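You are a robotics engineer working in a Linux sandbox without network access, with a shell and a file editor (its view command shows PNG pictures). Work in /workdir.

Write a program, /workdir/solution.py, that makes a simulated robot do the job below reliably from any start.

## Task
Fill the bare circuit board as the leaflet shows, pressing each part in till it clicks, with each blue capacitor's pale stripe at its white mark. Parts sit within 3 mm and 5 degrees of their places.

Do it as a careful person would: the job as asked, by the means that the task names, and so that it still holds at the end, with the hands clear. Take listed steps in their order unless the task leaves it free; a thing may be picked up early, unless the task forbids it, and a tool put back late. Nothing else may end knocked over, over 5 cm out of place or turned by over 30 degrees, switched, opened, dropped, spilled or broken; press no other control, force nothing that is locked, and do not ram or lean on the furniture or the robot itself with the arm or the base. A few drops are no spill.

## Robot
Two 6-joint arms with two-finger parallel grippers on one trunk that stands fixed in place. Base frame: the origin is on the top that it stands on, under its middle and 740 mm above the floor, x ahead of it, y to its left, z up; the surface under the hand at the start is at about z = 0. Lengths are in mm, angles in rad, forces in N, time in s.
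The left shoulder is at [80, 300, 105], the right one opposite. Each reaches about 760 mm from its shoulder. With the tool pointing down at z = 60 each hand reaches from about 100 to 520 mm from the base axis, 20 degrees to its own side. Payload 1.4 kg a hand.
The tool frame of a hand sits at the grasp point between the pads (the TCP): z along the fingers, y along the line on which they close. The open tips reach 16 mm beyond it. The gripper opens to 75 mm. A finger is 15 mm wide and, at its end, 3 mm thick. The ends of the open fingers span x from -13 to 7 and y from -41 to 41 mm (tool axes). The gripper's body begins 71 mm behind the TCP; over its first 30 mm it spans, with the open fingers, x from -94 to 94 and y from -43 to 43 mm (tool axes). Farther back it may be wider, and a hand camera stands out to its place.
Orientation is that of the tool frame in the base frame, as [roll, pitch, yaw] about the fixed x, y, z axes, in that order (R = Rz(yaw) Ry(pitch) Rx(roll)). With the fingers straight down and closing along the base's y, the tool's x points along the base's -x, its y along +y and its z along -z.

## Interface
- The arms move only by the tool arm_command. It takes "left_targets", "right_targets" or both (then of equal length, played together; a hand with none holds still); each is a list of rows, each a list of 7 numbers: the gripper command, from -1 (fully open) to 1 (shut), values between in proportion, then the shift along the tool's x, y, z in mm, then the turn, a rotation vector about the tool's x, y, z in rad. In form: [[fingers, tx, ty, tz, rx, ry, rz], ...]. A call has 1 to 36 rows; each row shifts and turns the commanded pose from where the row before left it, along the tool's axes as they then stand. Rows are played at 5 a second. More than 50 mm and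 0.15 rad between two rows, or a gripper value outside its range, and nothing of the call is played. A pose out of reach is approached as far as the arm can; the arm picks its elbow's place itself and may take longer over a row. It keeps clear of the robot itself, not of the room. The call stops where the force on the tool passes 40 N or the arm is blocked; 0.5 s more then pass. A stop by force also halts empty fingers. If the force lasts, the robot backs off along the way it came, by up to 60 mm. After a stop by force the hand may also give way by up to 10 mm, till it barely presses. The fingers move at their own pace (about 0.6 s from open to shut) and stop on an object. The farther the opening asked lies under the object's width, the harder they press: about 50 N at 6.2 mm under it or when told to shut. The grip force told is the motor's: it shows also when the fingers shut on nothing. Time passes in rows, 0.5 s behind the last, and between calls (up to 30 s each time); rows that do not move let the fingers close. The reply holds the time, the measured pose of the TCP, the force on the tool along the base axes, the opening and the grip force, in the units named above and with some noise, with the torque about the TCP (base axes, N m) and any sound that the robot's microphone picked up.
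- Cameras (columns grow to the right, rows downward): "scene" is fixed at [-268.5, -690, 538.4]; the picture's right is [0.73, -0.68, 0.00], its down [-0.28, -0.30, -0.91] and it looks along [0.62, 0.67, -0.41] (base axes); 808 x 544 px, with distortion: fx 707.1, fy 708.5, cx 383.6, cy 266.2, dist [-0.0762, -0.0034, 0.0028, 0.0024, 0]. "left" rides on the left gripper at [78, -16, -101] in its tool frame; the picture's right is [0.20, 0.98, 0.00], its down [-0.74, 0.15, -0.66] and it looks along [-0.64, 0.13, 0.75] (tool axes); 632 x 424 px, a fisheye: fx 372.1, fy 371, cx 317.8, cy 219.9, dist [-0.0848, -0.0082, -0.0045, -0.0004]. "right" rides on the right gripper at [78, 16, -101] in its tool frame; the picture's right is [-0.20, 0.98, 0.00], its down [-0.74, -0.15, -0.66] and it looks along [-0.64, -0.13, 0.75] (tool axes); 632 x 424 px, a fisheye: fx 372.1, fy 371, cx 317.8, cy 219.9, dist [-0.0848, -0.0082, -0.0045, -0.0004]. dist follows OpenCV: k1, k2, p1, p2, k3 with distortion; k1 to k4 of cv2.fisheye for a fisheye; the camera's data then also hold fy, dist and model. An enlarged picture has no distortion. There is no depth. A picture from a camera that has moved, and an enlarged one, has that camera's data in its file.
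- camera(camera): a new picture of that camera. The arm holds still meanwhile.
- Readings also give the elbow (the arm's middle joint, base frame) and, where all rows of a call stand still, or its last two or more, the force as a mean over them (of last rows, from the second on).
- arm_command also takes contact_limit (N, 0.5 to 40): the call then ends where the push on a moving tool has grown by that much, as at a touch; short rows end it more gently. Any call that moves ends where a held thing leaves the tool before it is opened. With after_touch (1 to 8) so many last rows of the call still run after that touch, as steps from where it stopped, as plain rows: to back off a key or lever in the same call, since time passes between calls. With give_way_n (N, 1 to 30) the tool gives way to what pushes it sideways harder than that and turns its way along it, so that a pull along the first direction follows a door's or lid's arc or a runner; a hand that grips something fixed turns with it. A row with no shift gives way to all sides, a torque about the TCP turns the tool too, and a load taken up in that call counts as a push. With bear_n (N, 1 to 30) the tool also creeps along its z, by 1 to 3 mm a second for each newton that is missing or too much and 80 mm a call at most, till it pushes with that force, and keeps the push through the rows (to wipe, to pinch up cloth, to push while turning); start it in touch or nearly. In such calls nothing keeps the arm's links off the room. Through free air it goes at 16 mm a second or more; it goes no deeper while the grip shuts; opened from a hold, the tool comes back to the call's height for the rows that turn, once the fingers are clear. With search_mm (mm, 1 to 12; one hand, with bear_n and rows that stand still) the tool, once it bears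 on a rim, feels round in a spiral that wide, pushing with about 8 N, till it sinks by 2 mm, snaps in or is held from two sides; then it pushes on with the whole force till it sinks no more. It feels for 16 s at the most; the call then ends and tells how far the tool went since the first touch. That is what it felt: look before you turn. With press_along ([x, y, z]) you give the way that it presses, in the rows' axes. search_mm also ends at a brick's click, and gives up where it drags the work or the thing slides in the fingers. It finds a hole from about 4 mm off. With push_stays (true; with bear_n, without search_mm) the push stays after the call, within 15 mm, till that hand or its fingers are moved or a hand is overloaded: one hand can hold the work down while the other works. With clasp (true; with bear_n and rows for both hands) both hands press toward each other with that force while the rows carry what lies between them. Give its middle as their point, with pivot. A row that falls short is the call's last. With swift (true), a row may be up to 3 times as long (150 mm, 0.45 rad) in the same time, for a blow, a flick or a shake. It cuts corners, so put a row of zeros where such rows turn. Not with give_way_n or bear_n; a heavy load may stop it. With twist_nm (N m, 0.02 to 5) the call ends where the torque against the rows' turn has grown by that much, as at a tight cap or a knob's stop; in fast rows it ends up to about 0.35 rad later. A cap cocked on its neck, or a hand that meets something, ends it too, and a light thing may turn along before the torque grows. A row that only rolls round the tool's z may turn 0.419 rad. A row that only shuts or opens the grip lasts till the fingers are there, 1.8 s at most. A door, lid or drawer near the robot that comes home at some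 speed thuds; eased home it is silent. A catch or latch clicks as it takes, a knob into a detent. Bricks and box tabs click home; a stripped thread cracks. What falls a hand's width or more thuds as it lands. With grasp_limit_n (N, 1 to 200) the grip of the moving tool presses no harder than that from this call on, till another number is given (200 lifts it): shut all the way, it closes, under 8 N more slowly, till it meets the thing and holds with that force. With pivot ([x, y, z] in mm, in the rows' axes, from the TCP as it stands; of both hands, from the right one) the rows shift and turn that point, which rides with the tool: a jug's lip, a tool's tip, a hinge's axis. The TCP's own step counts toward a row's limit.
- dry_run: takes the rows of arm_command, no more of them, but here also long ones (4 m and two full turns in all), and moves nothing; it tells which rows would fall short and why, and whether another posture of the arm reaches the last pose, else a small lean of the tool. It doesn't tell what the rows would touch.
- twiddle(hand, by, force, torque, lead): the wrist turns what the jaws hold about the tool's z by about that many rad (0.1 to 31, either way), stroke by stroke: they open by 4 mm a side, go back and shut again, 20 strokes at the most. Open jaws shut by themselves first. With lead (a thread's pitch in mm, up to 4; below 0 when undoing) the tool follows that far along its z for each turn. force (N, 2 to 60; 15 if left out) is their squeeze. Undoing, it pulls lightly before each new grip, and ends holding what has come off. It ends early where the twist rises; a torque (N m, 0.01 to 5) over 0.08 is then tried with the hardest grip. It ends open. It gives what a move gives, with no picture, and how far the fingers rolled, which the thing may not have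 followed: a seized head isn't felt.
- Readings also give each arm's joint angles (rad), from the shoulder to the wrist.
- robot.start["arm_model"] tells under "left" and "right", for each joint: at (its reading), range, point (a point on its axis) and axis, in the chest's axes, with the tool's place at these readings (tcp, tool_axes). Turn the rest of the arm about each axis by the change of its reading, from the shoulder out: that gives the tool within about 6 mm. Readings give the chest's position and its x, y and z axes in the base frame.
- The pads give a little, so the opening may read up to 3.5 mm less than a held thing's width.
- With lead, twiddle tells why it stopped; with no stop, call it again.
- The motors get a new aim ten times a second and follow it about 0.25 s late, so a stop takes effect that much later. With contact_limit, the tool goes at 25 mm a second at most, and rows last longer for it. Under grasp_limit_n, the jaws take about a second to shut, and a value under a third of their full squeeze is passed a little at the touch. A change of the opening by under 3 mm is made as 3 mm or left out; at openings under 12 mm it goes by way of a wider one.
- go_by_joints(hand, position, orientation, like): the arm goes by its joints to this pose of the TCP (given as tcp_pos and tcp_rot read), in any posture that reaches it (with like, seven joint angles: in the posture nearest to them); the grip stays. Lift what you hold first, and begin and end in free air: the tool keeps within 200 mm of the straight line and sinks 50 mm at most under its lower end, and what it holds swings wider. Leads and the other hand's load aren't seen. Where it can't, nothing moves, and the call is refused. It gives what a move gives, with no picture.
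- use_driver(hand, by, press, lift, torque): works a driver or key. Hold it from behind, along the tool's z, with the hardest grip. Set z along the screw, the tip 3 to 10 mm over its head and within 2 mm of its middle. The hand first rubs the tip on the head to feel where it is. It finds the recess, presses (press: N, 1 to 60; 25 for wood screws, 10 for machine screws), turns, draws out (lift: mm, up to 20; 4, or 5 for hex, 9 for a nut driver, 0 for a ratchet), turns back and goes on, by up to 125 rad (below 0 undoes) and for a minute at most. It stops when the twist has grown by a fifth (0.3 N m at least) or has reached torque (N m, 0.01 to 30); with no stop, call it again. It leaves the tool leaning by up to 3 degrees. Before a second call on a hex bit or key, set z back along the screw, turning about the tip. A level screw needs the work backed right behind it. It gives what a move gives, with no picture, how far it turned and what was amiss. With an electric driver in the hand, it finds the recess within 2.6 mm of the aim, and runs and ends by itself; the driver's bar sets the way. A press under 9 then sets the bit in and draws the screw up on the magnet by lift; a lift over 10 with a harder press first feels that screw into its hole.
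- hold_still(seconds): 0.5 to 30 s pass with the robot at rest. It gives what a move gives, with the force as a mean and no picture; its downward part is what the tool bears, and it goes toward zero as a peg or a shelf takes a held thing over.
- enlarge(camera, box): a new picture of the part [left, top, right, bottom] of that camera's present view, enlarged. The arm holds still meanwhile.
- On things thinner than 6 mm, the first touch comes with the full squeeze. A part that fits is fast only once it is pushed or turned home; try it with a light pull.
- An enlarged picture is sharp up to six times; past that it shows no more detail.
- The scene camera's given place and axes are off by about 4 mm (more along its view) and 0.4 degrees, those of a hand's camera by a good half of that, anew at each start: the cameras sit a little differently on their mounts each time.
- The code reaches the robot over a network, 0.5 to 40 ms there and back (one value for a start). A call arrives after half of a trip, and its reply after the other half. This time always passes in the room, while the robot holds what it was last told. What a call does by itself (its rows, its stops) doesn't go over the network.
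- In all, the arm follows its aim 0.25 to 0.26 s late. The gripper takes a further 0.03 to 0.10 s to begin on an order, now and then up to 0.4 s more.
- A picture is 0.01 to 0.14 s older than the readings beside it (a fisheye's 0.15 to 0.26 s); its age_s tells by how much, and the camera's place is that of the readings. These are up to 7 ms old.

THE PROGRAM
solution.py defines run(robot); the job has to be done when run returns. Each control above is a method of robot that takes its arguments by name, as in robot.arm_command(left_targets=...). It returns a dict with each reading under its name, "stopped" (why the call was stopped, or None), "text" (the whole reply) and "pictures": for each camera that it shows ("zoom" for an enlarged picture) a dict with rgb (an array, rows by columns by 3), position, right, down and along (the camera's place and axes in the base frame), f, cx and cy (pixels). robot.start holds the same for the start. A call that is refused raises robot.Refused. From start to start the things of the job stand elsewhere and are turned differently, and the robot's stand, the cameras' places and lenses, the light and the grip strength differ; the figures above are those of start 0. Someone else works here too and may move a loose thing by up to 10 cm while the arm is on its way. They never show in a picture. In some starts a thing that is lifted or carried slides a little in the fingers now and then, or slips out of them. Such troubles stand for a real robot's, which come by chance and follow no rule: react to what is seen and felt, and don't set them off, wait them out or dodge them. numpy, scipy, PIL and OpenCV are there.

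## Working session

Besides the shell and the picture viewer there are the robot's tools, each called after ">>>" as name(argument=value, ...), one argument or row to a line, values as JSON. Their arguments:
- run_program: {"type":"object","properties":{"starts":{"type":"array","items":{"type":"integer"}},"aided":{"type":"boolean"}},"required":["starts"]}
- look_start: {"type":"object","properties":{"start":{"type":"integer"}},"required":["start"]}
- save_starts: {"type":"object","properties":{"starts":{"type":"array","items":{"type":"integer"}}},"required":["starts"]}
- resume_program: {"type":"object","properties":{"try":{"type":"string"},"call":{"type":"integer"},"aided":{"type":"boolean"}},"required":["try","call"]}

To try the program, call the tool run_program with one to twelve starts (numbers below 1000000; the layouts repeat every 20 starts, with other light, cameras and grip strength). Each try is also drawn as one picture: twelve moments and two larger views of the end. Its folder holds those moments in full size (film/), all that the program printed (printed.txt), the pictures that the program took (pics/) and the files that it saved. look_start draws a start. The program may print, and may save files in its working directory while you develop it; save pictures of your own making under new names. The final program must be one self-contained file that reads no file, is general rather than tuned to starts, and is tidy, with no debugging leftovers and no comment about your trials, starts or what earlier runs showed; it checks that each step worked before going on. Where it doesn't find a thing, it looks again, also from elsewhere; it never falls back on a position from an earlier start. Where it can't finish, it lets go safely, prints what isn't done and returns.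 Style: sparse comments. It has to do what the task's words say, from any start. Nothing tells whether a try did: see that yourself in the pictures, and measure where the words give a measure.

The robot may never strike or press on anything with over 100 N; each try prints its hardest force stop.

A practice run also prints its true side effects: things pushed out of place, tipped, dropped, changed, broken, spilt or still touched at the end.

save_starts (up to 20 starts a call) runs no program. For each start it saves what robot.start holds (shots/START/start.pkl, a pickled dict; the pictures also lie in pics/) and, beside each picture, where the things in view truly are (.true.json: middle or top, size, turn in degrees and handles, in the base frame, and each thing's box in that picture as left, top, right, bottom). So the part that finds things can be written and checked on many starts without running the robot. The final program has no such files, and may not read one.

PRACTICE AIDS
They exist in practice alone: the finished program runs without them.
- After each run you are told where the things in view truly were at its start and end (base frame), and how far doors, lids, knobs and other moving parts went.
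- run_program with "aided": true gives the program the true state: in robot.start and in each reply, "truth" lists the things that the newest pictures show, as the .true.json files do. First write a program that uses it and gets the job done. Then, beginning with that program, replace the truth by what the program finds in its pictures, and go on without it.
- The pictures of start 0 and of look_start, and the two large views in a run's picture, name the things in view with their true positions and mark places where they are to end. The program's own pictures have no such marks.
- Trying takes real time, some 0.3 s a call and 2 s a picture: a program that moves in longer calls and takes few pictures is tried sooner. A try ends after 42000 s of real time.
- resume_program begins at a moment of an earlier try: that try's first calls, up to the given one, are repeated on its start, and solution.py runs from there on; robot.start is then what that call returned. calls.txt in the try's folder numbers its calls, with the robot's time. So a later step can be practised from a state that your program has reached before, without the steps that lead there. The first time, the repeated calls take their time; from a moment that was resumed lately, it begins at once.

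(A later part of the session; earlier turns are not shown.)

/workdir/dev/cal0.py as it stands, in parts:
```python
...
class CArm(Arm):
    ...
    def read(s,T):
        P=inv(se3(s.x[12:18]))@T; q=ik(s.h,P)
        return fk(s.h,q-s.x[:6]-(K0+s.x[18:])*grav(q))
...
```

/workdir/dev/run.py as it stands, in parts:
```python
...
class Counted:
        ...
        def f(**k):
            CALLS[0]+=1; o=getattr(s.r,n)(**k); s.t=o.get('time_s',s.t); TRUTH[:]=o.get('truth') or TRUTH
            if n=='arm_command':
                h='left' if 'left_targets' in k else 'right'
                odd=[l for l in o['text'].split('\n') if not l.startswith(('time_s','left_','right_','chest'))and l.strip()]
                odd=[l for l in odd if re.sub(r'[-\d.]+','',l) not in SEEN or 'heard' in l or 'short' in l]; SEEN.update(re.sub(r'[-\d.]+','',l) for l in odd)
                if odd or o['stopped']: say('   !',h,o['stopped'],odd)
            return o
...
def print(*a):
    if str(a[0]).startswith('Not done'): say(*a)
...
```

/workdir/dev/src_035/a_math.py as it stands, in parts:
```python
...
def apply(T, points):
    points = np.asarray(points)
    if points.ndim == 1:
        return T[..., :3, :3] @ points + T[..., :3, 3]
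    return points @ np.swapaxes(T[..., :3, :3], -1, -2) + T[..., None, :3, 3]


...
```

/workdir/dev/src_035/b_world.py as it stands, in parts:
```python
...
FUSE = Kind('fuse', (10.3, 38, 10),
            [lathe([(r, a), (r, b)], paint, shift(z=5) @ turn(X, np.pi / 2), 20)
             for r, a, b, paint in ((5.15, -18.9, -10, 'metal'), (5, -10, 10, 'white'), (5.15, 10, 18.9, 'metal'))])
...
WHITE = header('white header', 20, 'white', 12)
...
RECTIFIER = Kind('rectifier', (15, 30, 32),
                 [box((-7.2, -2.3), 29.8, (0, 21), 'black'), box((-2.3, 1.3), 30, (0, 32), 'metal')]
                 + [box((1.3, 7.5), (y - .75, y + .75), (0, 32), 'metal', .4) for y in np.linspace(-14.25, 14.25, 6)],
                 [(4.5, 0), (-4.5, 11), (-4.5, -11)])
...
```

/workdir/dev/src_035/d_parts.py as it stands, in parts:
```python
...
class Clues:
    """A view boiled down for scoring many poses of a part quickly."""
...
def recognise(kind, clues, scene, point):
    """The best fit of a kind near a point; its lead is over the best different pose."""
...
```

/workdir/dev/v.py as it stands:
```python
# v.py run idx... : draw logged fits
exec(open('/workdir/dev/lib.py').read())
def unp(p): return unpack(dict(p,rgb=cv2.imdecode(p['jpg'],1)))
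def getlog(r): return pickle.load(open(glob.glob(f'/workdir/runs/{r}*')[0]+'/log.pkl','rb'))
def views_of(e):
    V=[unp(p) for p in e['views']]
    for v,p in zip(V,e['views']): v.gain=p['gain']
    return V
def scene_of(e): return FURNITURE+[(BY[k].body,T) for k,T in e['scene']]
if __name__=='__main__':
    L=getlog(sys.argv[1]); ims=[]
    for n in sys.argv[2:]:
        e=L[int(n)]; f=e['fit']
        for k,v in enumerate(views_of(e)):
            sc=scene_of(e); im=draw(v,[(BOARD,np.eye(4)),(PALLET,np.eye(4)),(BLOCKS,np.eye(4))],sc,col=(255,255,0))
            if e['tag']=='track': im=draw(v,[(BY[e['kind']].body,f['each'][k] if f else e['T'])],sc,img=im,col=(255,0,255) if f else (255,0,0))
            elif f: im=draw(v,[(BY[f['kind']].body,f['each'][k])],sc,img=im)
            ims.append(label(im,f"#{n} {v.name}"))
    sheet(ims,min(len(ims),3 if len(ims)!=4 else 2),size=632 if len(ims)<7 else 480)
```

```bash
cd /workdir && cat > dev/t1.py <<'E'
__name__='x'; exec(open('/workdir/dev/v.py').read())
L=getlog('035_start108'); ims=[]
for n in (13,37,42):
    e=L[n]; V=views_of(e); sc=scene_of(e); clues=[Clues(v,sc,e['point']) for v in V]
    print({k:v for k,v in e['fit'].items() if k not in('T','each')})
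    for rep in range(2):
      for kind in (WHITE,RECTIFIER,FUSE):
        t=time.time(); f=recognise(kind,clues,sc,e['point'])
        print(n,kind.name,f'q{f.quality:.2f} e{f.edges:.2f} c{f.colour:.2f} merit{f.merit:.0f} amiss{f.amiss:.1f} lead{f.lead:.0f}',apply(f.T,kind.middle),f.T[:3,2],f'{time.time()-t:.1f}s')
E
python dev/t1.py; cat src/c_vision.py
```

```text
{'kind': 'rectifier', 'amiss': np.float32(5.9154058), 'merit': np.float64(173.80004473059978), 'edges': np.float64(0.14257286237953118), 'colour': np.float64(0.4275194193885622), 'lead': np.float64(31.2567354874011), 'quality': np.float64(0.060562284560079394)}
13 white header q1.00 e0.74 c0.53 merit120 amiss0.0 lead8 [157.25 269.66  20.47] [0.83 0.56 0.  ] 0.5s
13 rectifier q0.14 e0.21 c0.46 merit198 amiss6.0 lead21 [158.03 267.48  21.22] [-0.54  0.83  0.14] 1.2s
13 fuse q0.09 e0.18 c0.67 merit-97 amiss8.5 lead3 [163.16 265.73   6.43] [-0.86 -0.51 -0.03] 0.3s
13 white header q0.89 e0.61 c0.54 merit131 amiss0.0 lead5 [157.19 269.62  20.55] [-0.83 -0.56  0.01] 0.5s
13 rectifier q0.04 e0.08 c0.51 merit134 amiss5.9 lead23 [154.82 271.83  20.72] [-0.52  0.85 -0.05] 1.1s
13 fuse q0.23 e0.13 c0.33 merit-18 amiss1.4 lead42 [158.15 271.51  22.98] [0.54 0.43 0.73] 0.3s
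{'kind': 'rectifier', 'amiss': np.float32(6.2235203), 'merit': np.float64(396.87728570520835), 'edges': np.float64(0.10155645861962953), 'colour': np.float64(0.5278629365659676), 'lead': np.float64(4.955412833449941), 'quality': np.float64(0.0543118950746867)}
37 white header q0.93 e0.70 c0.46 merit296 amiss0.0 lead60 [157.08 269.78  20.35] [-0.83 -0.56 -0.  ] 0.8s
37 rectifier q0.01 e0.08 c0.54 merit398 amiss6.8 lead34 [156.53 267.12  20.78] [-0.25  0.96 -0.14] 1.9s
37 fuse q0.25 e0.13 c0.24 merit-31 amiss0.0 leadinf [158.34 270.61  20.84] [-0.64 -0.42  0.64] 0.5s
37 white header q0.93 e0.70 c0.47 merit293 amiss0.0 lead57 [157.08 269.78  20.34] [-0.83 -0.56 -0.  ] 0.8s
37 rectifier q-0.02 e0.08 c0.54 merit372 amiss7.3 lead15 [156.75 266.78  20.78] [-0.3   0.95 -0.11] 2.0s
37 fuse q0.28 e0.13 c0.30 merit-11 amiss0.0 lead65 [157.56 270.04  21.58] [-0.9  -0.42  0.1 ] 0.6s
{'kind': 'white header', 'amiss': 0, 'merit': np.float64(80.15060452844907), 'edges': np.float64(0.763557508474242), 'colour': np.float64(0.19029779751429268), 'lead': np.float64(23.707840019675928), 'quality': np.float64(0.8587064072313884)}
42 white header q0.96 e0.83 c0.27 merit93 amiss0.0 lead22 [23.57 21.37 23.98] [ 0. -1.  0.] 0.8s
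42 rectifier q-0.13 e0.23 c-0.12 merit-98 amiss6.0 lead10 [18.35 27.97 14.46] [0.95 0.   0.32] 1.8s
42 fuse q-0.03 e0.23 c0.08 merit-90 amiss5.9 leadinf [23.65 25.19 16.41] [-0.95  0.29  0.09] 0.5s
42 white header q0.94 e0.84 c0.21 merit77 amiss0.0 lead12 [24.56 20.57 24.  ] [0. 1. 0.] 0.8s
42 rectifier q-0.15 e0.00 c0.29 merit-78 amiss6.0 lead12 [26.5  13.2  14.05] [0.16 0.95 0.28] 1.8s
42 fuse q-0.06 e0.17 c0.14 merit-99 amiss6.0 leadinf [25.78 21.2  15.64] [-0.98  0.17 -0.07] 0.5s


# ---------------------------------------------------------------- pictures

def sample(image, pixels):
    flat = pixels.reshape(-1, pixels.shape[-2], 2).astype(np.float32)
    values = cv2.remap(image, flat, None, cv2.INTER_LINEAR, borderMode=cv2.BORDER_REPLICATE)
    return values.reshape(pixels.shape[:-1] + image.shape[2:])


def blur(image, sigma):
    return cv2.GaussianBlur(image, (0, 0), sigma)


class View:
    """A picture with its camera's pose, how sure that pose is, and what of the robot stood in it."""

    def __init__(self, picture, T=np.eye(4), riding=(), standing=()):
        self.rgb, self.T, self.riding, self.standing = picture['rgb'], T, list(riding), list(standing)
        self.focus = np.array([picture['f'], picture.get('fy', picture['f'])])
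        self.size = np.array(self.rgb.shape[1::-1])
        self.bend = picture['dist'] if picture.get('model') == 'fisheye' else None
        self.middle = np.array([picture['cx'], picture['cy']]) - (.5 if self.bend is None else .85)
        self.sureness = np.diag(1 / np.repeat([.8, .003], 3) ** 2)
        self.name, self.gain, self.cache = None, np.ones(3), {}

    @property
    def eye(self):
        return self.T[:3, 3]

    @property
    def robot(self):
        return [(body, self.T @ T) for body, T in self.riding] + self.standing

    def bent(self, angle):
        return angle * np.polyval([*self.bend[::-1], 1], angle * angle)

    def project_local(self, points):
        flat, depth = points[..., :2], points[..., 2]
        if self.bend is None:
            return flat / np.maximum(depth, 1)[..., None] * self.focus + self.middle
        off = norm(flat) + 1e-9
        return flat * (self.bent(np.minimum(np.arctan2(off, depth), 1.35)) / off)[..., None] * self.focus + self.middle

    def project(self, points):
        return self.project_local((points - self.eye) @ self.T[:3, :3])

    def rays(self, pixels):
        flat = (pixels - self.middle) / self.focus
        if self.bend is not None:
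            angles, off = np.linspace(0, 1.35, 200), norm(flat) + 1e-9
            flat = flat * (np.tan(np.interp(off, self.bent(angles), angles)) / off)[..., None]
        return unit(np.concatenate([flat, np.ones(flat.shape[:-1] + (1,))], -1)) @ self.T[:3, :3].T

    def holds(self, pixels, border=3):
        inside = ((pixels > border) & (pixels < self.size - 1 - border)).all(-1)
        return inside if self.bend is None else inside & (norm(pixels - self.middle) < .52 * self.size[0] - border)

    def scale(self, point):
        """Pixels to the millimetre at a point."""
        ray = unit(point - self.eye)
        across = unit(np.cross(ray, self.T[:3, 0]))
        return norm(self.project(point + np.array([across, np.cross(ray, across)])) - self.project(point)).mean()

    def blurred(self, sigma):
        level = max(int(round(2 * np.log2(sigma))), -1)
        if level not in self.cache:
            self.cache[level] = blur(np.float32(self.rgb), 2 ** (level / 2))
        return self.cache[level]


def shown_edges(view, body, T, scene, thin=1):
    """The body's edge samples that the view shows, in world terms."""
    edges = body.edges[::thin]
    towards = unit(apply(inv(T), view.eye) - edges[:, :3])
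    a, b = np.einsum('ij,ij->i', towards, edges[:, 6:9]), np.einsum('ij,ij->i', towards, edges[:, 9:12])
    lengths = edges[:, 12] * norm(np.cross(towards, edges[:, 3:6]))
    lengths = lengths * np.where(a * b < 0, 1, edges[:, 13] * np.clip(4 * np.minimum(a, b) - .2, 0, 1))
    keep = lengths > .2 * edges[:, 12]
    points = apply(T, edges[:, :3])
    keep[keep] = view.holds(view.project(points[keep]), 5)
    points, along = points[keep], edges[keep, 3:6] @ T[:3, :3].T
    across = unit(np.cross(along, points - view.eye))
    seen = in_sight([(body, T)] + scene, view.eye, points)
    for side in (-1, 1):
        seen[seen] = in_sight(view.robot, view.eye, points[seen] + side * across[seen], 1.5)
    return points[seen], along[seen], across[seen], lengths[keep][seen], edges[keep, 14][seen]


def match_edges(view, points, along, across, lengths, bright, reach):
    """How far across each edge sample the picture's own edge lies, and how clear it is (0 to 1)."""
    centre = view.project(points)
    side, run = view.project(points + across) - centre, view.project(points + along) - centre
    step = np.maximum(reach / 8, .5 / norm(side))
    taps = np.arange(-11, 12)
    spread = unit(run) * (lengths * norm(side))[:, None]
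    pixels = (centre[:, None, None] + (side * step[:, None])[:, None, None] * taps[:, None]
              + spread[:, None, None] * np.array([-.33, 0, .33])[:, None, None])
    profile = sample(view.blurred(.8 * np.median(step * norm(side))), pixels).mean(1)
    change = profile[:, 4:] + profile[:, 3:-1] - profile[:, 1:-3] - profile[:, :-4]
    strength = np.where(bright[:, None] == 0, norm(change), np.maximum(change.sum(-1) * np.sign(bright)[:, None], 0) / 1.7)
    inner = strength[:, 1:-1]
    contrast = inner / (profile[:, 3:-3].mean(-1) + 40)
    clear = contrast ** 2 / (contrast ** 2 + .1 ** 2) * ((inner > strength[:, :-2]) & (inner >= strength[:, 2:]))
    offsets = taps[3:-3] * step[:, None]
    best = (clear * contrast ** .25 * np.exp(-(offsets / np.maximum(reach, 4 * step)[:, None]) ** 2)).argmax(1)
    rows = np.arange(len(best))
    before, at, after = (strength[rows, best + k] for k in range(3))
    finer = np.clip((before - after) / np.minimum(2 * (before - 2 * at + after), -1e-6), -.5, .5)
    smear = np.sign(bright) * np.hypot(bright, np.hypot(1 / norm(side), 1.2 * step)) - bright
    return offsets[rows, best] + finer * step + smear, clear[rows, best], 1 / norm(side)


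def edge_pull(view, edges, centre, reach):
    """Normal equations for the motion about centre that lays the edges on the picture's, and their support."""
    points, _, across, lengths, _ = edges
    if len(points) < 3:
        return np.zeros((6, 6)), np.zeros(6), 0.
    offsets, clear, pixel = match_edges(view, *edges, reach)
    spread = np.hypot(.1, .45 * pixel)
    fit = clear / (1 + (offsets / np.maximum(reach / 2.5, 1.5 * spread)) ** 2) ** 2
    rows = np.concatenate([across, np.cross(points - centre, across)], 1)
    weighted = rows.T * (fit * lengths / 6 / spread ** 2)
    return weighted @ rows, weighted @ offsets, fit @ lengths / lengths.sum()


def moved_edges(edges, motion):
    points, along, across, *rest = edges
    return apply(motion, points), along @ motion[:3, :3].T, across @ motion[:3, :3].T, *rest


def best_shift(view, edges):
    """The shift of the camera, of up to a centimetre and a half, that brings the most edges onto some contrast."""
    points, _, across, lengths, _ = (column[::len(column) // 500 + 1] for column in edges)
    tone = np.log(view.blurred(.7 * view.scale(points.mean(0))) + 40)
    shifts = grid(*[np.arange(-15, 15.1, 1.5)] * 2, np.arange(-9, 10, 4.5)) @ view.T[:3, :3].T
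    contrast = norm(np.subtract(*[sample(tone, view.project(points + side * across - shifts[:, None])) for side in (1, -1)]))
    return shifts[np.argmax(contrast ** 2 / (contrast ** 2 + .15 ** 2) @ lengths)]


def anchor(view, scene, landmarks, reaches, least, search=False):
    """Correct the camera's pose by the landmarks' edges; returns the information in them and how much of them agreed."""
    parts = [shown_edges(view, body, T, scene) for body, T in landmarks]
    edges = [np.concatenate(column) for column in zip(*parts)]
    start, total = view.T, np.zeros(6)
    sureness = np.diag(np.repeat([3, .012], 3) ** -2.) if search else view.sureness
    if search:
        if edges[3].sum() < 600:
            return None
        view.T = pose(position=best_shift(view, edges)) @ view.T
    for reach in reaches:
        H, pull, support = edge_pull(view, edges, view.eye, reach)
        step = np.linalg.solve(H + sureness, -pull - sureness @ total)
        view.T, total = about(view.eye, step) @ view.T, total + step
    if support < least:
        view.T = start
        return None
    view.sureness = sureness + H
    return H, support * edges[3].sum(), support


def find_board(view, margin, turns):
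    """Search the picture for the board's print; returns the match's strength and the camera pose it implies."""
    def detail(image):
        return blur(image, 1.2) - blur(image, 5)

    print_ = np.zeros((130 * 8, 190 * 8), np.uint8)
    for loop, bright in silkscreen():
        cv2.fillPoly(print_, [np.int32((loop[:, 1::-1] + (95, 65)) * 8)], int(bright > 0))
    print_ = detail(cv2.resize(np.float32(print_), (190, 130), interpolation=cv2.INTER_AREA))
    xs, ys = np.arange(-65 - margin, 65 + margin) + .5, np.arange(-95 - margin, 95 + margin) + .5
    plane = sample(np.float32(view.rgb), view.project(grid(xs, ys, [BOARD_TOP]).reshape(len(xs), len(ys), 3)))
    green = blur(np.float32(blur(plane[..., 1] - 1.15 * plane[..., 0], 3) > 0), 2)
    plane = np.clip(detail(plane[..., 0]), -12, 20) * green + RANDOM.normal(0, .7, green.shape).astype(np.float32)
    found = []
    for angle, scale in grid(turns, (.88, .94, 1, 1.06, 1.12)):
        turned = cv2.warpAffine(print_, cv2.getRotationMatrix2D((94.5, 64.5), angle, scale), (190, 130))
        _, strength, _, place = cv2.minMaxLoc(cv2.matchTemplate(plane, turned, cv2.TM_CCORR_NORMED))
        found.append((strength, angle, scale, place))
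    strength, angle, scale, (column, row) = max(found)
    motion = shift(row - margin, column - margin) @ turn(Z, np.radians(angle))
    camera = inv(motion) @ view.T
    camera[:3, 3] = (camera[:3, 3] - BOARD_TOP * UP) / scale + BOARD_TOP * UP
    return strength, camera


def locate_board(view, margin):
    """Set the view's pose from a rough one by the board; returns the information in it, or None."""
    guess = view.T
    for margin, turns in [(margin, range(-30, 31, 3))] * (margin > 50) + [(40, range(-8, 9, 2))] * (margin > 10):
        view.T = find_board(view, margin, turns)[1]
    for reaches in ((8, 6, 6, 5, 4, 3), (4, 3, 3, 2, 2, 1.2, .8, .6)):
        view.sureness = np.diag(np.repeat([15, .05], 3) ** -2.)
        agreed = anchor(view, FURNITURE, LANDMARKS, reaches, 0)
    if agreed[2] > .38 and agreed[1] > 1000:
        return agreed[0]
    view.T, view.sureness = guess, np.diag(np.repeat([15, .05], 3) ** -2.)
    return None


def pixel_grid(view, step):
    return grid(*[np.arange(step / 2 - .5, size - step / 2, step) for size in view.size])


def white_balance(views, scene):
    """The gains that give the pallet its usual colour in these pictures."""
    colours = []
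    for view in views:
        pixels = pixel_grid(view, 8)
        pixels = pixels[view.holds(pixels)]
        bare = cast(scene + view.robot, view.eye, view.rays(pixels))[1] == PAINTS.index('pallet')
        colours += list(sample(view.rgb, pixels[None])[0][bare] + 1.)
    colours = np.array(colours)
    tint = np.median((colours / colours[:, 1:2])[colours.max(1) <= max(250, np.percentile(colours.max(1), 20))], 0)
    return np.array([154, 150, 130]) / tint / np.median(colours[:, 1])
```

```bash
cd /workdir && cat src/i_hands.py
```

```text
# ---------------------------------------------------------------- handling a part

DETOUR = 2 * (STICTION + BACKLASH) + .005
PECK_DEPTH = 5.
BEARING = 3.
PRESSES = (6, 11, 16, 21, 26, 30, 34)
FLEX = np.array([0, .8, .8, 5.5, 6, 0]) * 1e-6 * STIFFNESS


def sureness(T, lengths, angle):
    """Information on a pose, from its spreads along the axes of T."""
    out = np.eye(6) / angle ** 2
    out[:3, :3] = T[:3, :3] / np.square(lengths) @ T[:3, :3].T
    return out


def feet(kind):
    """The points of a part that have to find their places on the board."""
    return np.array([(0, y, 5.) for y in (-15, 15)]) if kind is FUSE else np.c_[kind.pins, np.full(len(kind.pins), -PIN)]


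class Misfit:
    """How far a part's feet are above and beside their places, for the nearest pose that fills the same place as the goal."""

    def __init__(self, kind, T, goal):
        if kind is FUSE:
            roll = (inv(goal) @ T)[:3, :3]
            goal = goal @ about(kind.middle, [0, 0, 0, 0, np.arctan2(roll[X, Z] - roll[Z, X], roll[X, X] + roll[Z, Z]), 0])
        offsets = apply(T, feet(kind)) - apply(goal, feet(kind))
        self.goal, self.angle = goal, angle_between(T, goal)
        self.height, self.aside = offsets[:, Z].mean(), norm(offsets[:, :2]).max()
        depth = PIN + 1.2 * (kind is FUSE) - offsets[:, Z].max()
        self.in_line = self.angle < .07 and self.aside < .8 and depth > -2.4
        self.entered = depth > .15 and self.aside < 1 + 1.5 * (depth > 1 + (kind is FUSE)) + (depth > 2.5 and kind is not FUSE)
        self.near = self.angle < .07 and self.aside < 2.8
        self.at_rim = kind is not FUSE and ((norm(offsets[:, :2]) < 3) & (offsets[:, Z] < PIN + 1)).any()


class Hands(Planner):
    def zoom(self, arm, part, T, margin=12.):
        return arm.look(apply(T, part.kind.middle), part.kind.body.radius + margin)

    def track(self, part, T, views, spread, held=False):
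        """The part's fit in these views, from where it should be; None if it isn't there."""
        kind, scene = part.kind, self.things(part)
        clues = [Clues(view, scene, apply(T, kind.middle)) for view in views]
        fit = follow_up(kind, T, clues, scene, spread)
        return fit if fit.edges > .3 and (held or fit.edges > .4 and fit.quality > .5) else None

    def way_out(self, arm, T, length=STAND_OFF):
        """Joint positions along the roomiest of some straight ways from a tool pose into free air."""
        scene = self.obstacles(arm)
        paths = [arm.away(T, length * unit(up * UP - (1 - up) * T[:3, Z])) for up in (1, .5, 0)]
        paths = [np.array(path) for path in paths if len(path) > 1]
        return max(paths, key=lambda path: (arm.gap(path[1:], scene, 5) + 3).sum(), default=np.zeros((0, 6)))

    def withdraw(self, arm):
        path = self.way_out(arm, arm.tool)
        if len(path):
            arm.follow(path[1:])

    def come_down(self, arm, T):
        path = self.way_out(arm, T)
        if not len(path):
            raise Setback(f'the {arm.name} arm has no way down')
        arm.travel(path[-1], self.obstacles(arm))
        arm.follow(path[-2::-1])

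    def let_go(self, arm, wider=5.):
        arm.load = None
        arm.set_opening(max(arm.width + 1 + wider, 12))

    def forget(self, part, near):
        self.loose = [other for other in self.loose if other is not part]
        self.last_seen = near * (1, 1, 0)

    def spread_fingers(self, part, grip):
        """The opening, and the shift along it, that leave each finger the most room between the part and other things."""
        gaps, tool, best = np.arange(.5, 6.1, .5), part.T @ grip.G, []
        for side in (1, -1):
            points = apply(tool, (FINGER_POINTS + np.multiply.outer(grip.width / 2 + gaps, [[0, 1, 0]])) * (1, side, 1))
            room = clearance(self.things(part), points + 2 * UP, 0, 2.5)
            best.append(gaps[np.argmax(np.minimum(gaps, room) + .05 * gaps)])
        return min(grip.width + sum(best), OPEN), (best[0] - best[1]) / 2

    def close_on(self, arm, part, T, grip, aside=0.):
        """From the stand-off, bring the open fingers round the part at pose T and shut them."""
        goal = T @ grip.G @ shift(y=aside)
        clear = min(TIP + 3 - apply(inv(grip.G), part.kind.bulk.corners)[:, Z].min(), STAND_OFF)
        for back in (clear, 0):
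            arm.glide(goal @ shift(z=-back))
            miss = arm.settle(goal @ shift(z=-back), 10 * UP)
        if miss < 2.5:
            arm.set_opening(0)
        if miss >= 2.5 or abs(arm.width + 1 - grip.width) > 2.5:
            arm.set_opening(max(arm.width + 4, grip.width + 6))
            arm.glide(goal @ shift(z=-STAND_OFF))
            raise Setback(f'the {arm.name} hand did not get hold of the {part.kind.name}')

    def note_grip(self, arm, part, T):
        part.grip = inv(arm.tool) @ T
        part.hold.G = inv(part.grip)[None]

    def take_on(self, arm, part, grip):
        self.loose = [other for other in self.loose if other is not part]
        arm.load, arm.other.load, part.hold = part, None, grip[None]
        part.hold.cost = np.zeros(1)
        self.note_grip(arm, part, arm.tool @ inv(grip.G))

    def check_grip(self, arm):
        """See how the part sits in the fingers."""
        part = arm.load
        view = self.zoom(arm, part, arm.tool @ part.grip)
        T = arm.tool @ part.grip
        fit = self.track(part, T, [view], sureness(arm.tool, (1.2, .6, 1.2), .05), True)
        if fit:
            self.note_grip(arm, part, fit.each[0])
        return fit

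    def pick(self, arm, part, grip):
        self.park(arm.other)
        arm.opening, aside = self.spread_fingers(part, grip)
        arm.travel(arm.joints_for(part.T @ grip.G @ shift(y=aside, z=-STAND_OFF)), self.obstacles(arm))
        fit = self.track(part, part.T, [self.zoom(arm, part, part.T)], sureness(np.eye(4), (2.5, 2.5, 1), .06))
        if not fit or not same_pose(part.kind, fit.each[0], part.T, 9, .2 if fit.edges > .5 else .08):
            self.forget(part, part.middle)
            raise Setback(f'the {part.kind.name} is not where it was')
        try:
            self.close_on(arm, part, fit.each[0], grip, aside)
        except Setback:
            self.mishaps.append((arm, part.T @ grip.G))
            self.forget(part, part.middle)
            raise
        self.take_on(arm, part, grip)
        self.withdraw(arm)
        self.check_grip(arm)

    def hand_over(self, part, leg):
        giver, taker, grip = leg.giver, leg.taker, leg.second
        self.park(taker)
        giver.travel(giver.joints_for(leg.meeting @ inv(part.grip)), self.obstacles(giver))
        taker.opening = min(grip.width + 8, OPEN)
        taker.travel(taker.joints_for(giver.tool @ part.grip @ grip.G @ shift(z=-STAND_OFF)), self.obstacles(taker))
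        before = part.grip
        views = [self.zoom(arm, part, giver.tool @ part.grip, 16) for arm in (taker, giver)]
        views[0].sureness = np.linalg.inv(np.linalg.inv(views[0].sureness) + np.diag(np.repeat([1.5, .008], 3) ** 2))
        fit = self.track(part, giver.tool @ part.grip, views, sureness(giver.tool, (1.2, .6, 1.2), .05), True)
        if not fit:
            raise Setback(f'the {part.kind.name} was not seen in the {giver.name} hand')
        self.note_grip(giver, part, fit.each[1])
        rooms = [hands_apart(giver, Grips(inv(held)[None], part.hold.width, *[None] * 3), taker, grip[None], 8)[0, 0]
                 for held in (before, part.grip)]
        if not same_pose(part.kind, before, part.grip, 6, .25) or rooms[1] < min(rooms[0] - .7, 1):
            raise Setback(f'the {part.kind.name} has shifted in the fingers')
        self.close_on(taker, part, fit.each[0], grip)
        self.let_go(giver, 8)
        self.take_on(taker, part, grip)
        giver.glide(giver.tool @ shift(z=-STAND_OFF - 6))
        self.check_grip(taker)
        self.park(giver)

    def put_down(self, arm, part, goal):
        self.park(arm.other)
        T = goal @ inv(part.grip)
        self.come_down(arm, shift(z=5) @ T)
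        arm.settle(shift(z=5) @ T, within=1.5)
        arm.glide(shift(z=-1.5) @ T)
        part.T = arm.tool @ part.grip
        part.T[Z, 3] = goal[Z, 3]
        self.loose.append(part)
        self.let_go(arm, 8)
        self.withdraw(arm)
        fit = self.track(part, part.T, [self.zoom(arm, part, part.T)], sureness(np.eye(4), (2.5, 2.5, .5), .08))
        if not fit or unlikely(part.kind, fit.T, self.things(part)) > 1:
            self.forget(part, part.middle)
        else:
            part.T = resting(part.kind, fit.T, self.things(part))

    def fix_of(self, arm):
        """The motion that takes the arm's camera from where it is reckoned to be to where its picture shows it."""
        return self.sight(arm, unsure=True).T @ inv(arm.tool @ arm.lens())

    def watch(self, arm, part, goal, fixes):
        """Bring the other arm's camera to where it sees the part over its place, from across the holder's view."""
        kind, watcher = part.kind, arm.other
        centre = apply(goal, kind.middle / 2) + 6 * UP
        down, near = arm.joints_for(shift(z=[0, 1]) @ goal @ inv(part.grip))
        up = down + (PIN + 15) * (near - down)
        pressed = np.array([up, down, down + PRESSES[2] * pressing(down, apply(part.grip, feet(kind).mean(0)))])
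        qs, cameras = watcher.outlooks(centre, (170, 350), (14, 55), 24000)
        eyes, own = cameras[:, :3, 3], unit((arm.tool @ arm.lens())[:3, 3] - centre)
        rays = unit(eyes - centre)
        cost = 2 * (rays @ own) ** 2 + (1 + (kind is CHOKE)) * (unit(rays[:, :2]) @ unit(own[:2])) ** 2 + norm(eyes - centre) / 400
        order = np.argsort(cost)[:4000]
        order = order[watcher.berth(qs[order], pressed) >= 18]
        order = order[watcher.gap(qs[order], self.obstacles(watcher) + arm.bodies(up)[-3:], 18) >= 18][:900]
        order = order[watcher.body_gap(qs[order], [body for q in pressed for body in arm.bodies(q)]) > 10]
        order = [i for i in order[::len(order) // 250 + 1] if arm.body_gap(pressed, watcher.bodies(qs[i])).min() > 10]
        scene = self.things() + arm.bodies()
        telling = kind.points[(kind.points[:, Z] < 4) | (kind is not CHOKE)]
        telling = apply(shift(z=PIN) @ goal, np.concatenate([telling[::len(telling) // 25], *[feet(kind)] * 3]))
        around = circle(kind.size[:2].max() / 2 + 8, BOARD_TOP + 1, *goal[:2, 3], 16)
        order.sort(key=lambda i: cost[i] - 3 * in_sight(scene, eyes[i], telling).mean() - in_sight(scene, eyes[i], around).mean())
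        with contextlib.suppress(Setback):
            if self.visit(watcher, qs[order], 18) is not None:
                fixes[watcher] = self.fix_of(watcher)

    def dismiss(self, watcher, fixes):
        fixes.pop(watcher, None)
        with contextlib.suppress(Setback):
            self.park(watcher)

    def gauge(self, arm, part, goal, fixes):
        """The held part's fit over the board; fixes keeps what each camera's pose had to be corrected by."""
        views = []
        for each, fix in fixes.items():
            view = each.look(apply(inv(fix) @ goal, part.kind.middle / 2) + 5 * UP, part.kind.body.radius + 26)
            told, view.T = view.T, fix @ view.T
            if not self.anchor(view, False, LANDMARKS[:1], .47):
                view.sureness = view.sureness / 9
            fixes[each] = view.T @ inv(told)
            views.append(view)
        return self.track(part, fixes[arm] @ arm.tool @ part.grip, views, sureness(arm.tool, (1.2, .8, 1.2), .05), True)

    def peck(self, arm, aim, height):
        """Rise, and come down on the aim with every joint turning the same way each time."""
        lift = arm.joints_for(shift(z=1) @ arm.tool_at(aim)) - aim
        sides = np.where(np.abs(lift) > 3e-4, np.sign(lift), (1, -1, -1, 1, 1, 1))
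        top = aim + sides * np.maximum(DETOUR - 9 * np.abs(lift), 0)
        top = top + lift * (18 - arm.tool_at(top)[Z, 3] + arm.tool_at(aim)[Z, 3])
        rise = [arm.q + mm * lift for mm in (0, 4, 9, 13)] if height < PIN + 3 else []
        arm.play(rise + [top, top] + [aim + mm * lift for mm in (18, 17, 14, 11, 9, 7.2, 5.4, 4, 2.7, 1.6, .7, 0, 0)])

    def press(self, arm, part, miss, fixes, clicks):
        """Push straight down, harder and harder, till the part clicks; tells whether its pins were in their holes."""
        tool, base, trim, entered = arm.tool, arm.q, np.zeros(6), miss.entered
        foot = apply(part.grip, feet(part.kind).mean(0))
        push = pressing(base, foot)
        with contextlib.suppress(Setback):
            for force in PRESSES:
                if force == PRESSES[2]:
                    self.dismiss(arm.other, fixes)
                aim = base + force * push + trim
                arm.play([*np.linspace(arm.aim, aim, 6)[1:], aim])
                if arm.clicks > clicks:
                    break
                flex = force * push * FLEX
                bent = arm.tool_at(arm.q - flex)
                if force == PRESSES[1] and not entered:
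                    fit = self.gauge(arm, part, miss.goal, {**fixes, arm: fixes[arm] @ bent @ inv(arm.tool)})
                    entered = fit and Misfit(part.kind, fit.T, miss.goal).entered
                    if not entered:
                        break
                sunk = np.clip(apply(tool, foot) - apply(bent, foot), 0, 7)[Z]
                base = arm.joints_for(shift(z=-sunk) @ tool) + flex
                trim[3:] += .7 * (base - arm.q)[3:]
        arm.play([*np.linspace(arm.aim, arm.q + 2 * push, 8)[1:], arm.q])
        return entered

    def slide(self, arm, part, T, miss, hardest):
        """Draw the pins over the board towards their holes, harder and harder, till they sink in or have passed them."""
        foot, start = apply(part.grip, feet(part.kind).mean(0)), arm.tool
        target = miss.goal @ inv(T) @ start
        begin, end = apply(start, foot), apply(target, foot) + PIN * UP
        way, pull = unit((end - begin) * (1, 1, 0)), np.zeros(3)
        base = arm.joints_for(pose(position=begin - apply(target, foot)) @ target)
        for _ in np.arange(0, hardest, .4):
            push = pressing(base, foot, pull - BEARING * UP)
            arm.play([base + push] * 2)
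            # The pads and the joints' play give, so the readings run ahead of the pins.
            left = end - apply(arm.tool_at(arm.q - push * FLEX), foot) + .6 * pull
            if left[Z] > 1 or left @ way < -.8:
                break
            pull += .4 * unit(left * (1, 1, 0) + 1.5 * way)
        arm.play([arm.q + BEARING * pressing(base, foot)] * 2)

    def comes_free(self, arm, part, miss, fixes):
        """Raise the pins just off the board. If they stick at their holes the board comes along, and they go back down."""
        tool, down, foot = arm.tool, arm.q, apply(part.grip, feet(part.kind).mean(0))
        for rise in (1.6, 2.6):
            arm.settle(shift(z=rise) @ tool, foot, .5)
            fit = self.gauge(arm, part, miss.goal, fixes)
            if fit and Misfit(part.kind, fit.T, miss.goal).height > max(miss.height + .8, PIN + .5):
                return True
        arm.play([down + BEARING * pressing(down, foot)] * 4)
        return False

    def drive_home(self, arm, part, goal, fixes):
        """Set the part down lightly, see by how much it misses, and try again till it can be pressed in."""
        kind, clicks, pecks, forced, slides, fit = part.kind, arm.clicks, 0, 0, 0, None
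        aim = arm.joints_for(inv(fixes[arm]) @ shift(z=PIN + 1) @ goal @ inv(part.grip))
        self.peck(arm, aim, PIN + 9)
        landed = arm.q
        while True:
            fit = self.gauge(arm, part, goal, fixes) or forced and fit
            if not fit:
                self.watch(arm, part, goal, fixes)
                fit = self.gauge(arm, part, goal, fixes)
            if not fit:
                raise Setback(f'the {kind.name} was not seen over its place')
            self.note_grip(arm, part, inv(fixes[arm]) @ fit.each[0])
            miss, tool = Misfit(kind, fit.T, goal), arm.tool
            goal = miss.goal
            if miss.entered and forced:
                if forced > 2 and miss.height < .5 or forced > 5:
                    return fit.T, miss.height < .5
                # A part that is held askew jams; let go for a moment, it settles into its holes.
                arm.set_opening(max(arm.width + 6, 12))
                arm.set_opening(0)
            scatter = .06 * max(pecks - 4, 0)
            if miss.entered or miss.in_line and not forced or arm.clicks > clicks:
                entered = self.press(arm, part, miss, fixes, clicks)
                if arm.clicks > clicks:
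                    return goal, True
                if entered:
                    forced += 1
                    self.watch(arm, part, goal, fixes)
                    continue
                scatter = .5
            if miss.at_rim and slides < 7 and (slides % 3 < 2 and miss.near or not self.comes_free(arm, part, miss, fixes)):
                self.slide(arm, part, fit.T, miss, 3 + .6 * slides)
                slides += 1
                continue
            if pecks == 12:
                self.mishaps.append((arm, arm.tool))
                raise Setback(f'the {kind.name} did not go into its place')
            if miss.angle > .4 or not len(self.holds(arm, part, goal, part.hold, True, 2)):
                raise Setback(f'the {kind.name} has shifted in the fingers')
            motion = shift(*RANDOM.normal(0, scatter, 2), miss.height) @ goal @ inv(fit.T)
            aim = aim + (arm.joints_for(motion @ tool) - landed) * (1 if pecks < 2 else .75)
            above = Misfit(kind, arm.tool_at(aim) @ inv(tool) @ fit.T, goal).height
            aim = arm.joints_for(shift(z=(PIN - PECK_DEPTH if miss.aside < 6 else PIN + 1) - above) @ arm.tool_at(aim))
            self.peck(arm, aim, miss.height)
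            landed, pecks, forced, slides = arm.q, pecks + 1, 0, 0

    def insert(self, arm, part, leg):
        self.park(arm.other)
        self.come_down(arm, shift(z=PIN + 10) @ leg.goal @ inv(part.grip))
        fixes = {arm: self.fix_of(arm)}
        self.watch(arm, part, leg.goal, fixes)
        part.T, part.fast = self.drive_home(arm, part, leg.goal, fixes)
        part.place = leg.place
        self.seated.append(part)
        self.let_go(arm)
        self.dismiss(arm.other, fixes)
        self.withdraw(arm)
```

```bash
cd /workdir && cat src/h_plan.py; cat dev/sub.py
```

```text
# ---------------------------------------------------------------- planning

STIFFNESS = np.array([80, 80, 80, 10, 10, 10]) * 1e3
STAND_OFF = 32.
FUSE_AXIS = 42.


def seat(kind, x, y):
    return shift(x, y, FUSE_AXIS - kind.middle[Z] if kind is FUSE else BOARD_TOP)


def pressing(q, point, force=-UP):
    """What to add to the command for a point of the tool to push with this force."""
    return (apply(forward(q[..., None, :] + 1e-5 * np.eye(6)), point) - apply(forward(q), point)[..., None, :]) @ force / 1e-5 / STIFFNESS


class Leg:
    """Taking a part from where it is to a goal, in one hand or by way of both."""

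    def __init__(self, cost, giver, first, goal, taker=None, second=None, meeting=None):
        self.cost, self.giver, self.first, self.goal = cost, giver, first, goal
        self.taker, self.second, self.meeting, self.place = taker, second, meeting, None


def cheapest(legs):
    return min(filter(None, legs), key=lambda leg: leg.cost, default=None)


class Planner(Cell):
    def finger_room(self, tools, openings, scene):
        """Room that the fingers have from the ground, and from other things."""
        points = np.concatenate([apply(tools @ shift(z=-back), finger_pairs(openings, count))
                                 for back, count in ((0, None), (12, 30))], 1)
        return clearance(GROUND, points, 0, 4), clearance(scene[len(GROUND):], points, 0, 4)

    def holds(self, arm, part, T, grips, seating=False, ease=0.):
        """Those of the grips that the arm can have on the part at this pose, the best first."""
        tools = T @ grips.G
        lean = np.arccos(np.clip(-tools[:, Z, Z], -1, 1))
        keep = (lean < .56 + .1 * ease) & (grips.askew < 2.2 + 2 * ease) & (np.abs(tools[:, Z, Y]) < .1) if seating else lean < 1.1
        grips, tools, lean = grips[keep], tools[keep], lean[keep]
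        q = arm.joints_for(tools)
        off = arm.joints_for(shift(z=16) @ tools if seating else tools @ shift(z=-STAND_OFF))
        spare, stretch = np.minimum(slack(q), slack(off)), np.maximum(STRETCHED + .1 - np.minimum(q, off)[:, 2], 0)
        if seating:
            spare = np.minimum(spare, slack(q + 30 * pressing(q, TIP * UP)) + .03)
        keep = np.flatnonzero(spare > .06 - .035 * ease)
        keep = keep[np.argsort((grips.cost + lean + stretch)[keep])[:2500]]
        if not len(keep):
            return grips[keep]
        grips, tools, lean, q, spare, stretch = (values[keep] for values in (grips, tools, lean, q, spare, stretch))
        scene = self.things(part)
        ground, room = self.finger_room(tools, grips.width + 5 - 2 * ease, scene)
        body = np.minimum(clearance(scene, apply(tools, arm.palm_balls[:, :3]), arm.palm_balls[:, 3], 15),
                          arm.body_gap(q, scene + self.fixed(arm)))
        good = (ground > .9 - ease) & (room > 1 - ease) & (body > 6 - 3 * ease)
        extra = (.5 * np.maximum(3.5 - room, 0) + .3 * np.maximum(2 - ground, 0) + (15 - body) / 15
                 + (lean / (.3 if seating else .8)) ** 2 + 3 * np.maximum(.2 - spare, 0) + 8 * stretch ** 2)
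        for failed in (tool for who, tool in self.mishaps if who is arm):
            extra = extra + 2 * (norm(tools[:, :3, 3] - failed[:3, 3]) < 20) * (angle_between(tools, failed) < .2)
        return grips.dearer(np.where(good, extra, np.inf))

    @functools.cache
    def postures(self, arm):
        """Joint positions with the tool in the open space between the arms."""
        places = apply(arm.stand @ inv(arm.foot), RANDOM.uniform((190, -150, 95), (400, 150, 270), (60000, 3)))
        q = arm.joints_for(pose(Rotation.random(len(places), RANDOM).as_matrix(), places))
        q = q[slack(q) > .1][:9000]
        q = q[arm.gap(q, FURNITURE + self.fixed(arm), 20) >= 20]
        return q, arm.tool_at(q)

    def meeting(self, part, giver, first, taker, second):
        """A cost and a pose of the part at which both arms can hold it and come and go."""
        q2, tools = self.postures(taker)
        poses = tools @ inv(second)
        q1 = giver.joints_for(poses @ first)
        keep = slack(q1) > .1
        q1, q2, poses = q1[keep], q2[keep], poses[keep]
        backs = [arm.joints_for(poses @ G @ shift(z=-STAND_OFF - 8)) for arm, G in ((giver, first), (taker, second))]
        spare = np.min([slack(q) for q in (q1, q2, *backs)], 0)
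        cost = 4 * np.maximum(.35 - spare, 0) + poses[:, Z, 3] / 250 + .3 * (np.abs(poses[:, :2, 3]) < (100, 130)).all(1)
        order = [i for i in np.argsort(cost) if spare[i] > .1][:24]
        if not order:
            return None
        scene = self.things(part) + self.fixed(giver)
        room = np.min([arm.gap(q[order], scene, 20, False) for arm, q in zip((giver, taker) * 2, (q1, q2, *backs))], 0)
        for i in np.array(order)[room >= 20][:8]:
            if all(arm.body_gap(q[None], arm.other.bodies(other), 20)[0] >= 20 and arm.berth(q, [other]) > 18
                   for arm, q, other in ((giver, q1[i], q2[i]), (taker, q2[i], q1[i]))):
                return cost[i], poses[i]
        return None

    def handover(self, part, giver, starts, taker, ends, bound, ease):
        """The best leg that passes the part from one arm to the other, if it costs less than the bound."""
        pairs = [(a.cost[0] + b.cost[0] + 1.5 * max(angle, 0), a, b, goal) for a in starts.by_way(30) for goal, grips in ends
                 for b in grips.by_way(14) if (angle := a.G[0, :3, Z] @ b.G[0, :3, Z]) < .55]
        best = None
        for hope, a, b, goal in sorted(pairs, key=lambda pair: pair[0])[:60]:
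            if hope + 1.2 > bound:
                break
            fixed, a, b = hope - a.cost[0] - b.cost[0], a[:: len(a) // 24 + 1], b[:10]
            meeting = self.meeting(part, giver, a.G[len(a) // 2], taker, b.G[0])
            if meeting is None or hope + meeting[0] > bound:
                continue
            room = hands_apart(giver, a, taker, b, 8)
            costs = np.where(room > 1 - ease, a.cost[:, None] + b.cost + .6 * np.maximum(3.2 - room, 0), np.inf) + fixed + .5
            i, j = np.unravel_index(costs.argmin(), costs.shape)
            meeting = costs[i, j] + meeting[0] < bound and self.meeting(part, giver, a.G[i], taker, b.G[j])
            if meeting:
                bound = costs[i, j] + meeting[0]
                best = Leg(bound, giver, a[i], goal, taker, b[j], meeting[1])
        return best

    def leg(self, part, starts, goals, ends, seating, ease=0., bound=14.):
        """The best leg from the holds at the start (by arm) to any of the goals, whose holds are in ends."""
        legs = []
        for (arm, grips), goal in itertools.product(starts.items(), goals):
            both = self.holds(arm, part, goal, grips, seating, ease)
            if len(both):
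                legs.append(Leg(both.cost[0], arm, both[0], goal))
        for arm, grips in starts.items():
            best = cheapest(legs)
            legs.append(self.handover(part, arm, grips, arm.other, ends(arm.other), best.cost if best else bound, ease))
        return cheapest(legs)

    def rests(self, part, count, steady=True):
        """Some poses of the part on free ground between the arms: steady ones, or as it hangs from a hand that points down."""
        kind, scene = part.kind, self.things(part)
        spots = apply(self.arms[0].stand @ inv(self.arms[0].foot), RANDOM.uniform((190, -200, 0), (380, 200, 0), (600, 3)))
        reach = kind.body.radius + 4
        edge = np.min([spots[:, X] + 190, 300 - np.abs(spots[:, Y])], 0)
        spots[:, Z] = np.where(edge > 0, PALLET_TOP, 0)
        room = np.minimum(clearance(scene[len(GROUND):], spots[:, None] + 6 * UP, reach, 25), 3 * (np.abs(edge) - reach + 4))
        spots = spots[np.argsort(-room + norm(spots[:, :2] - (-100, self.arms[0].stand[Y, 3] - 300)) / 15)[:min(40, (room > 0).sum())]]
        tilt = np.pi / 2 + .125 * (kind is CHOKE)
        lying = ([turn(Y, a) for a in np.arange(24) * np.pi / 12] if kind is FUSE else
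                 [turn(Y, tilt) @ turn(Z, a) for a in np.arange(24) * np.pi / 12] if kind is CAPACITOR else
                 [turn(Y, -tilt)] if kind is RECTIFIER else [turn(Y, tilt), turn(Y, -tilt)] + [np.eye(4)] * (kind is RELAY))
        if not steady:
            lying = [FLIP @ turn(Y, lean) @ pose(part.grip[:3, :3]) for lean in (-.4, -.2, 0, .2, .4)]
        poses = []
        for spot in spots[RANDOM.integers(len(spots), size=count)] if len(spots) else []:
            T = turn(Z, RANDOM.uniform(0, 2 * np.pi)) @ lying[RANDOM.integers(len(lying))] @ pose(position=-kind.middle)
            poses.append(pose(position=spot - apply(T, kind.body.corners)[:, Z].min() * UP) @ T)
        return poses

    def starts(self, part, ease=0.):
        holder = [arm for arm in self.arms if arm.load is part]
        options = ({holder[0]: part.hold} if holder else
                   {arm: self.holds(arm, part, part.T, grips_of(part.kind, ease > 0), False, ease) for arm in self.arms})
        return {arm: grips for arm, grips in options.items() if len(grips)}

    def plan(self, parts, places, ease=0.):
        """The first leg of the best way for one of the parts into one of the places, and that part."""
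        kind = parts[0].kind
        goals = [(seat(*place) @ S, place) for place in places for S in symmetries(kind)]
        poses = [goal for goal, _ in goals]

        @functools.cache
        def ends(arm):
            return [(goal, self.holds(arm, parts[0], goal, grips_of(kind), True, ease)) for goal in poses]

        starts, best, chosen = [self.starts(part, ease) for part in parts], None, None
        for part, holds in zip(parts, starts):
            leg = self.leg(part, holds, poses, ends, True, ease, best.cost if best else 14)
            if leg and leg is cheapest([best, leg]):
                best, chosen = leg, part
        if best:
            best.place = next(place for goal, place in goals if goal is best.goal)
        bound = best.cost - 3 if best else np.inf
        for attempt, (part, holds) in zip(range(24), itertools.cycle([pair for pair in zip(parts, starts) if pair[1]])):
            if bound < 5 + .25 * attempt:
                break
            rests = self.rests(part, 40 if attempt % 3 < 2 else 1)
            first = self.leg(part, holds, rests, lambda arm: [(T, self.holds(arm, part, T, grips_of(kind))) for T in rests if len(rests) < 2], False, ease)
            if first:
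                onward = {arm: self.holds(arm, part, first.goal, grips_of(kind)) for arm in self.arms}
                second = self.leg(part, onward, poses, ends, True, 0, min(bound - first.cost / 3, 14))
                if second and first.cost / 3 + second.cost < bound:
                    best, chosen, bound = first, part, first.cost / 3 + second.cost
        return best, chosen
def sub(f,*pairs):
    s=open(f).read()
    for a,b in zip(pairs[::2],pairs[1::2]):
        assert s.count(a)==1,(f,a,s.count(a)); s=s.replace(a,b)
    open(f,'w').write(s)
```

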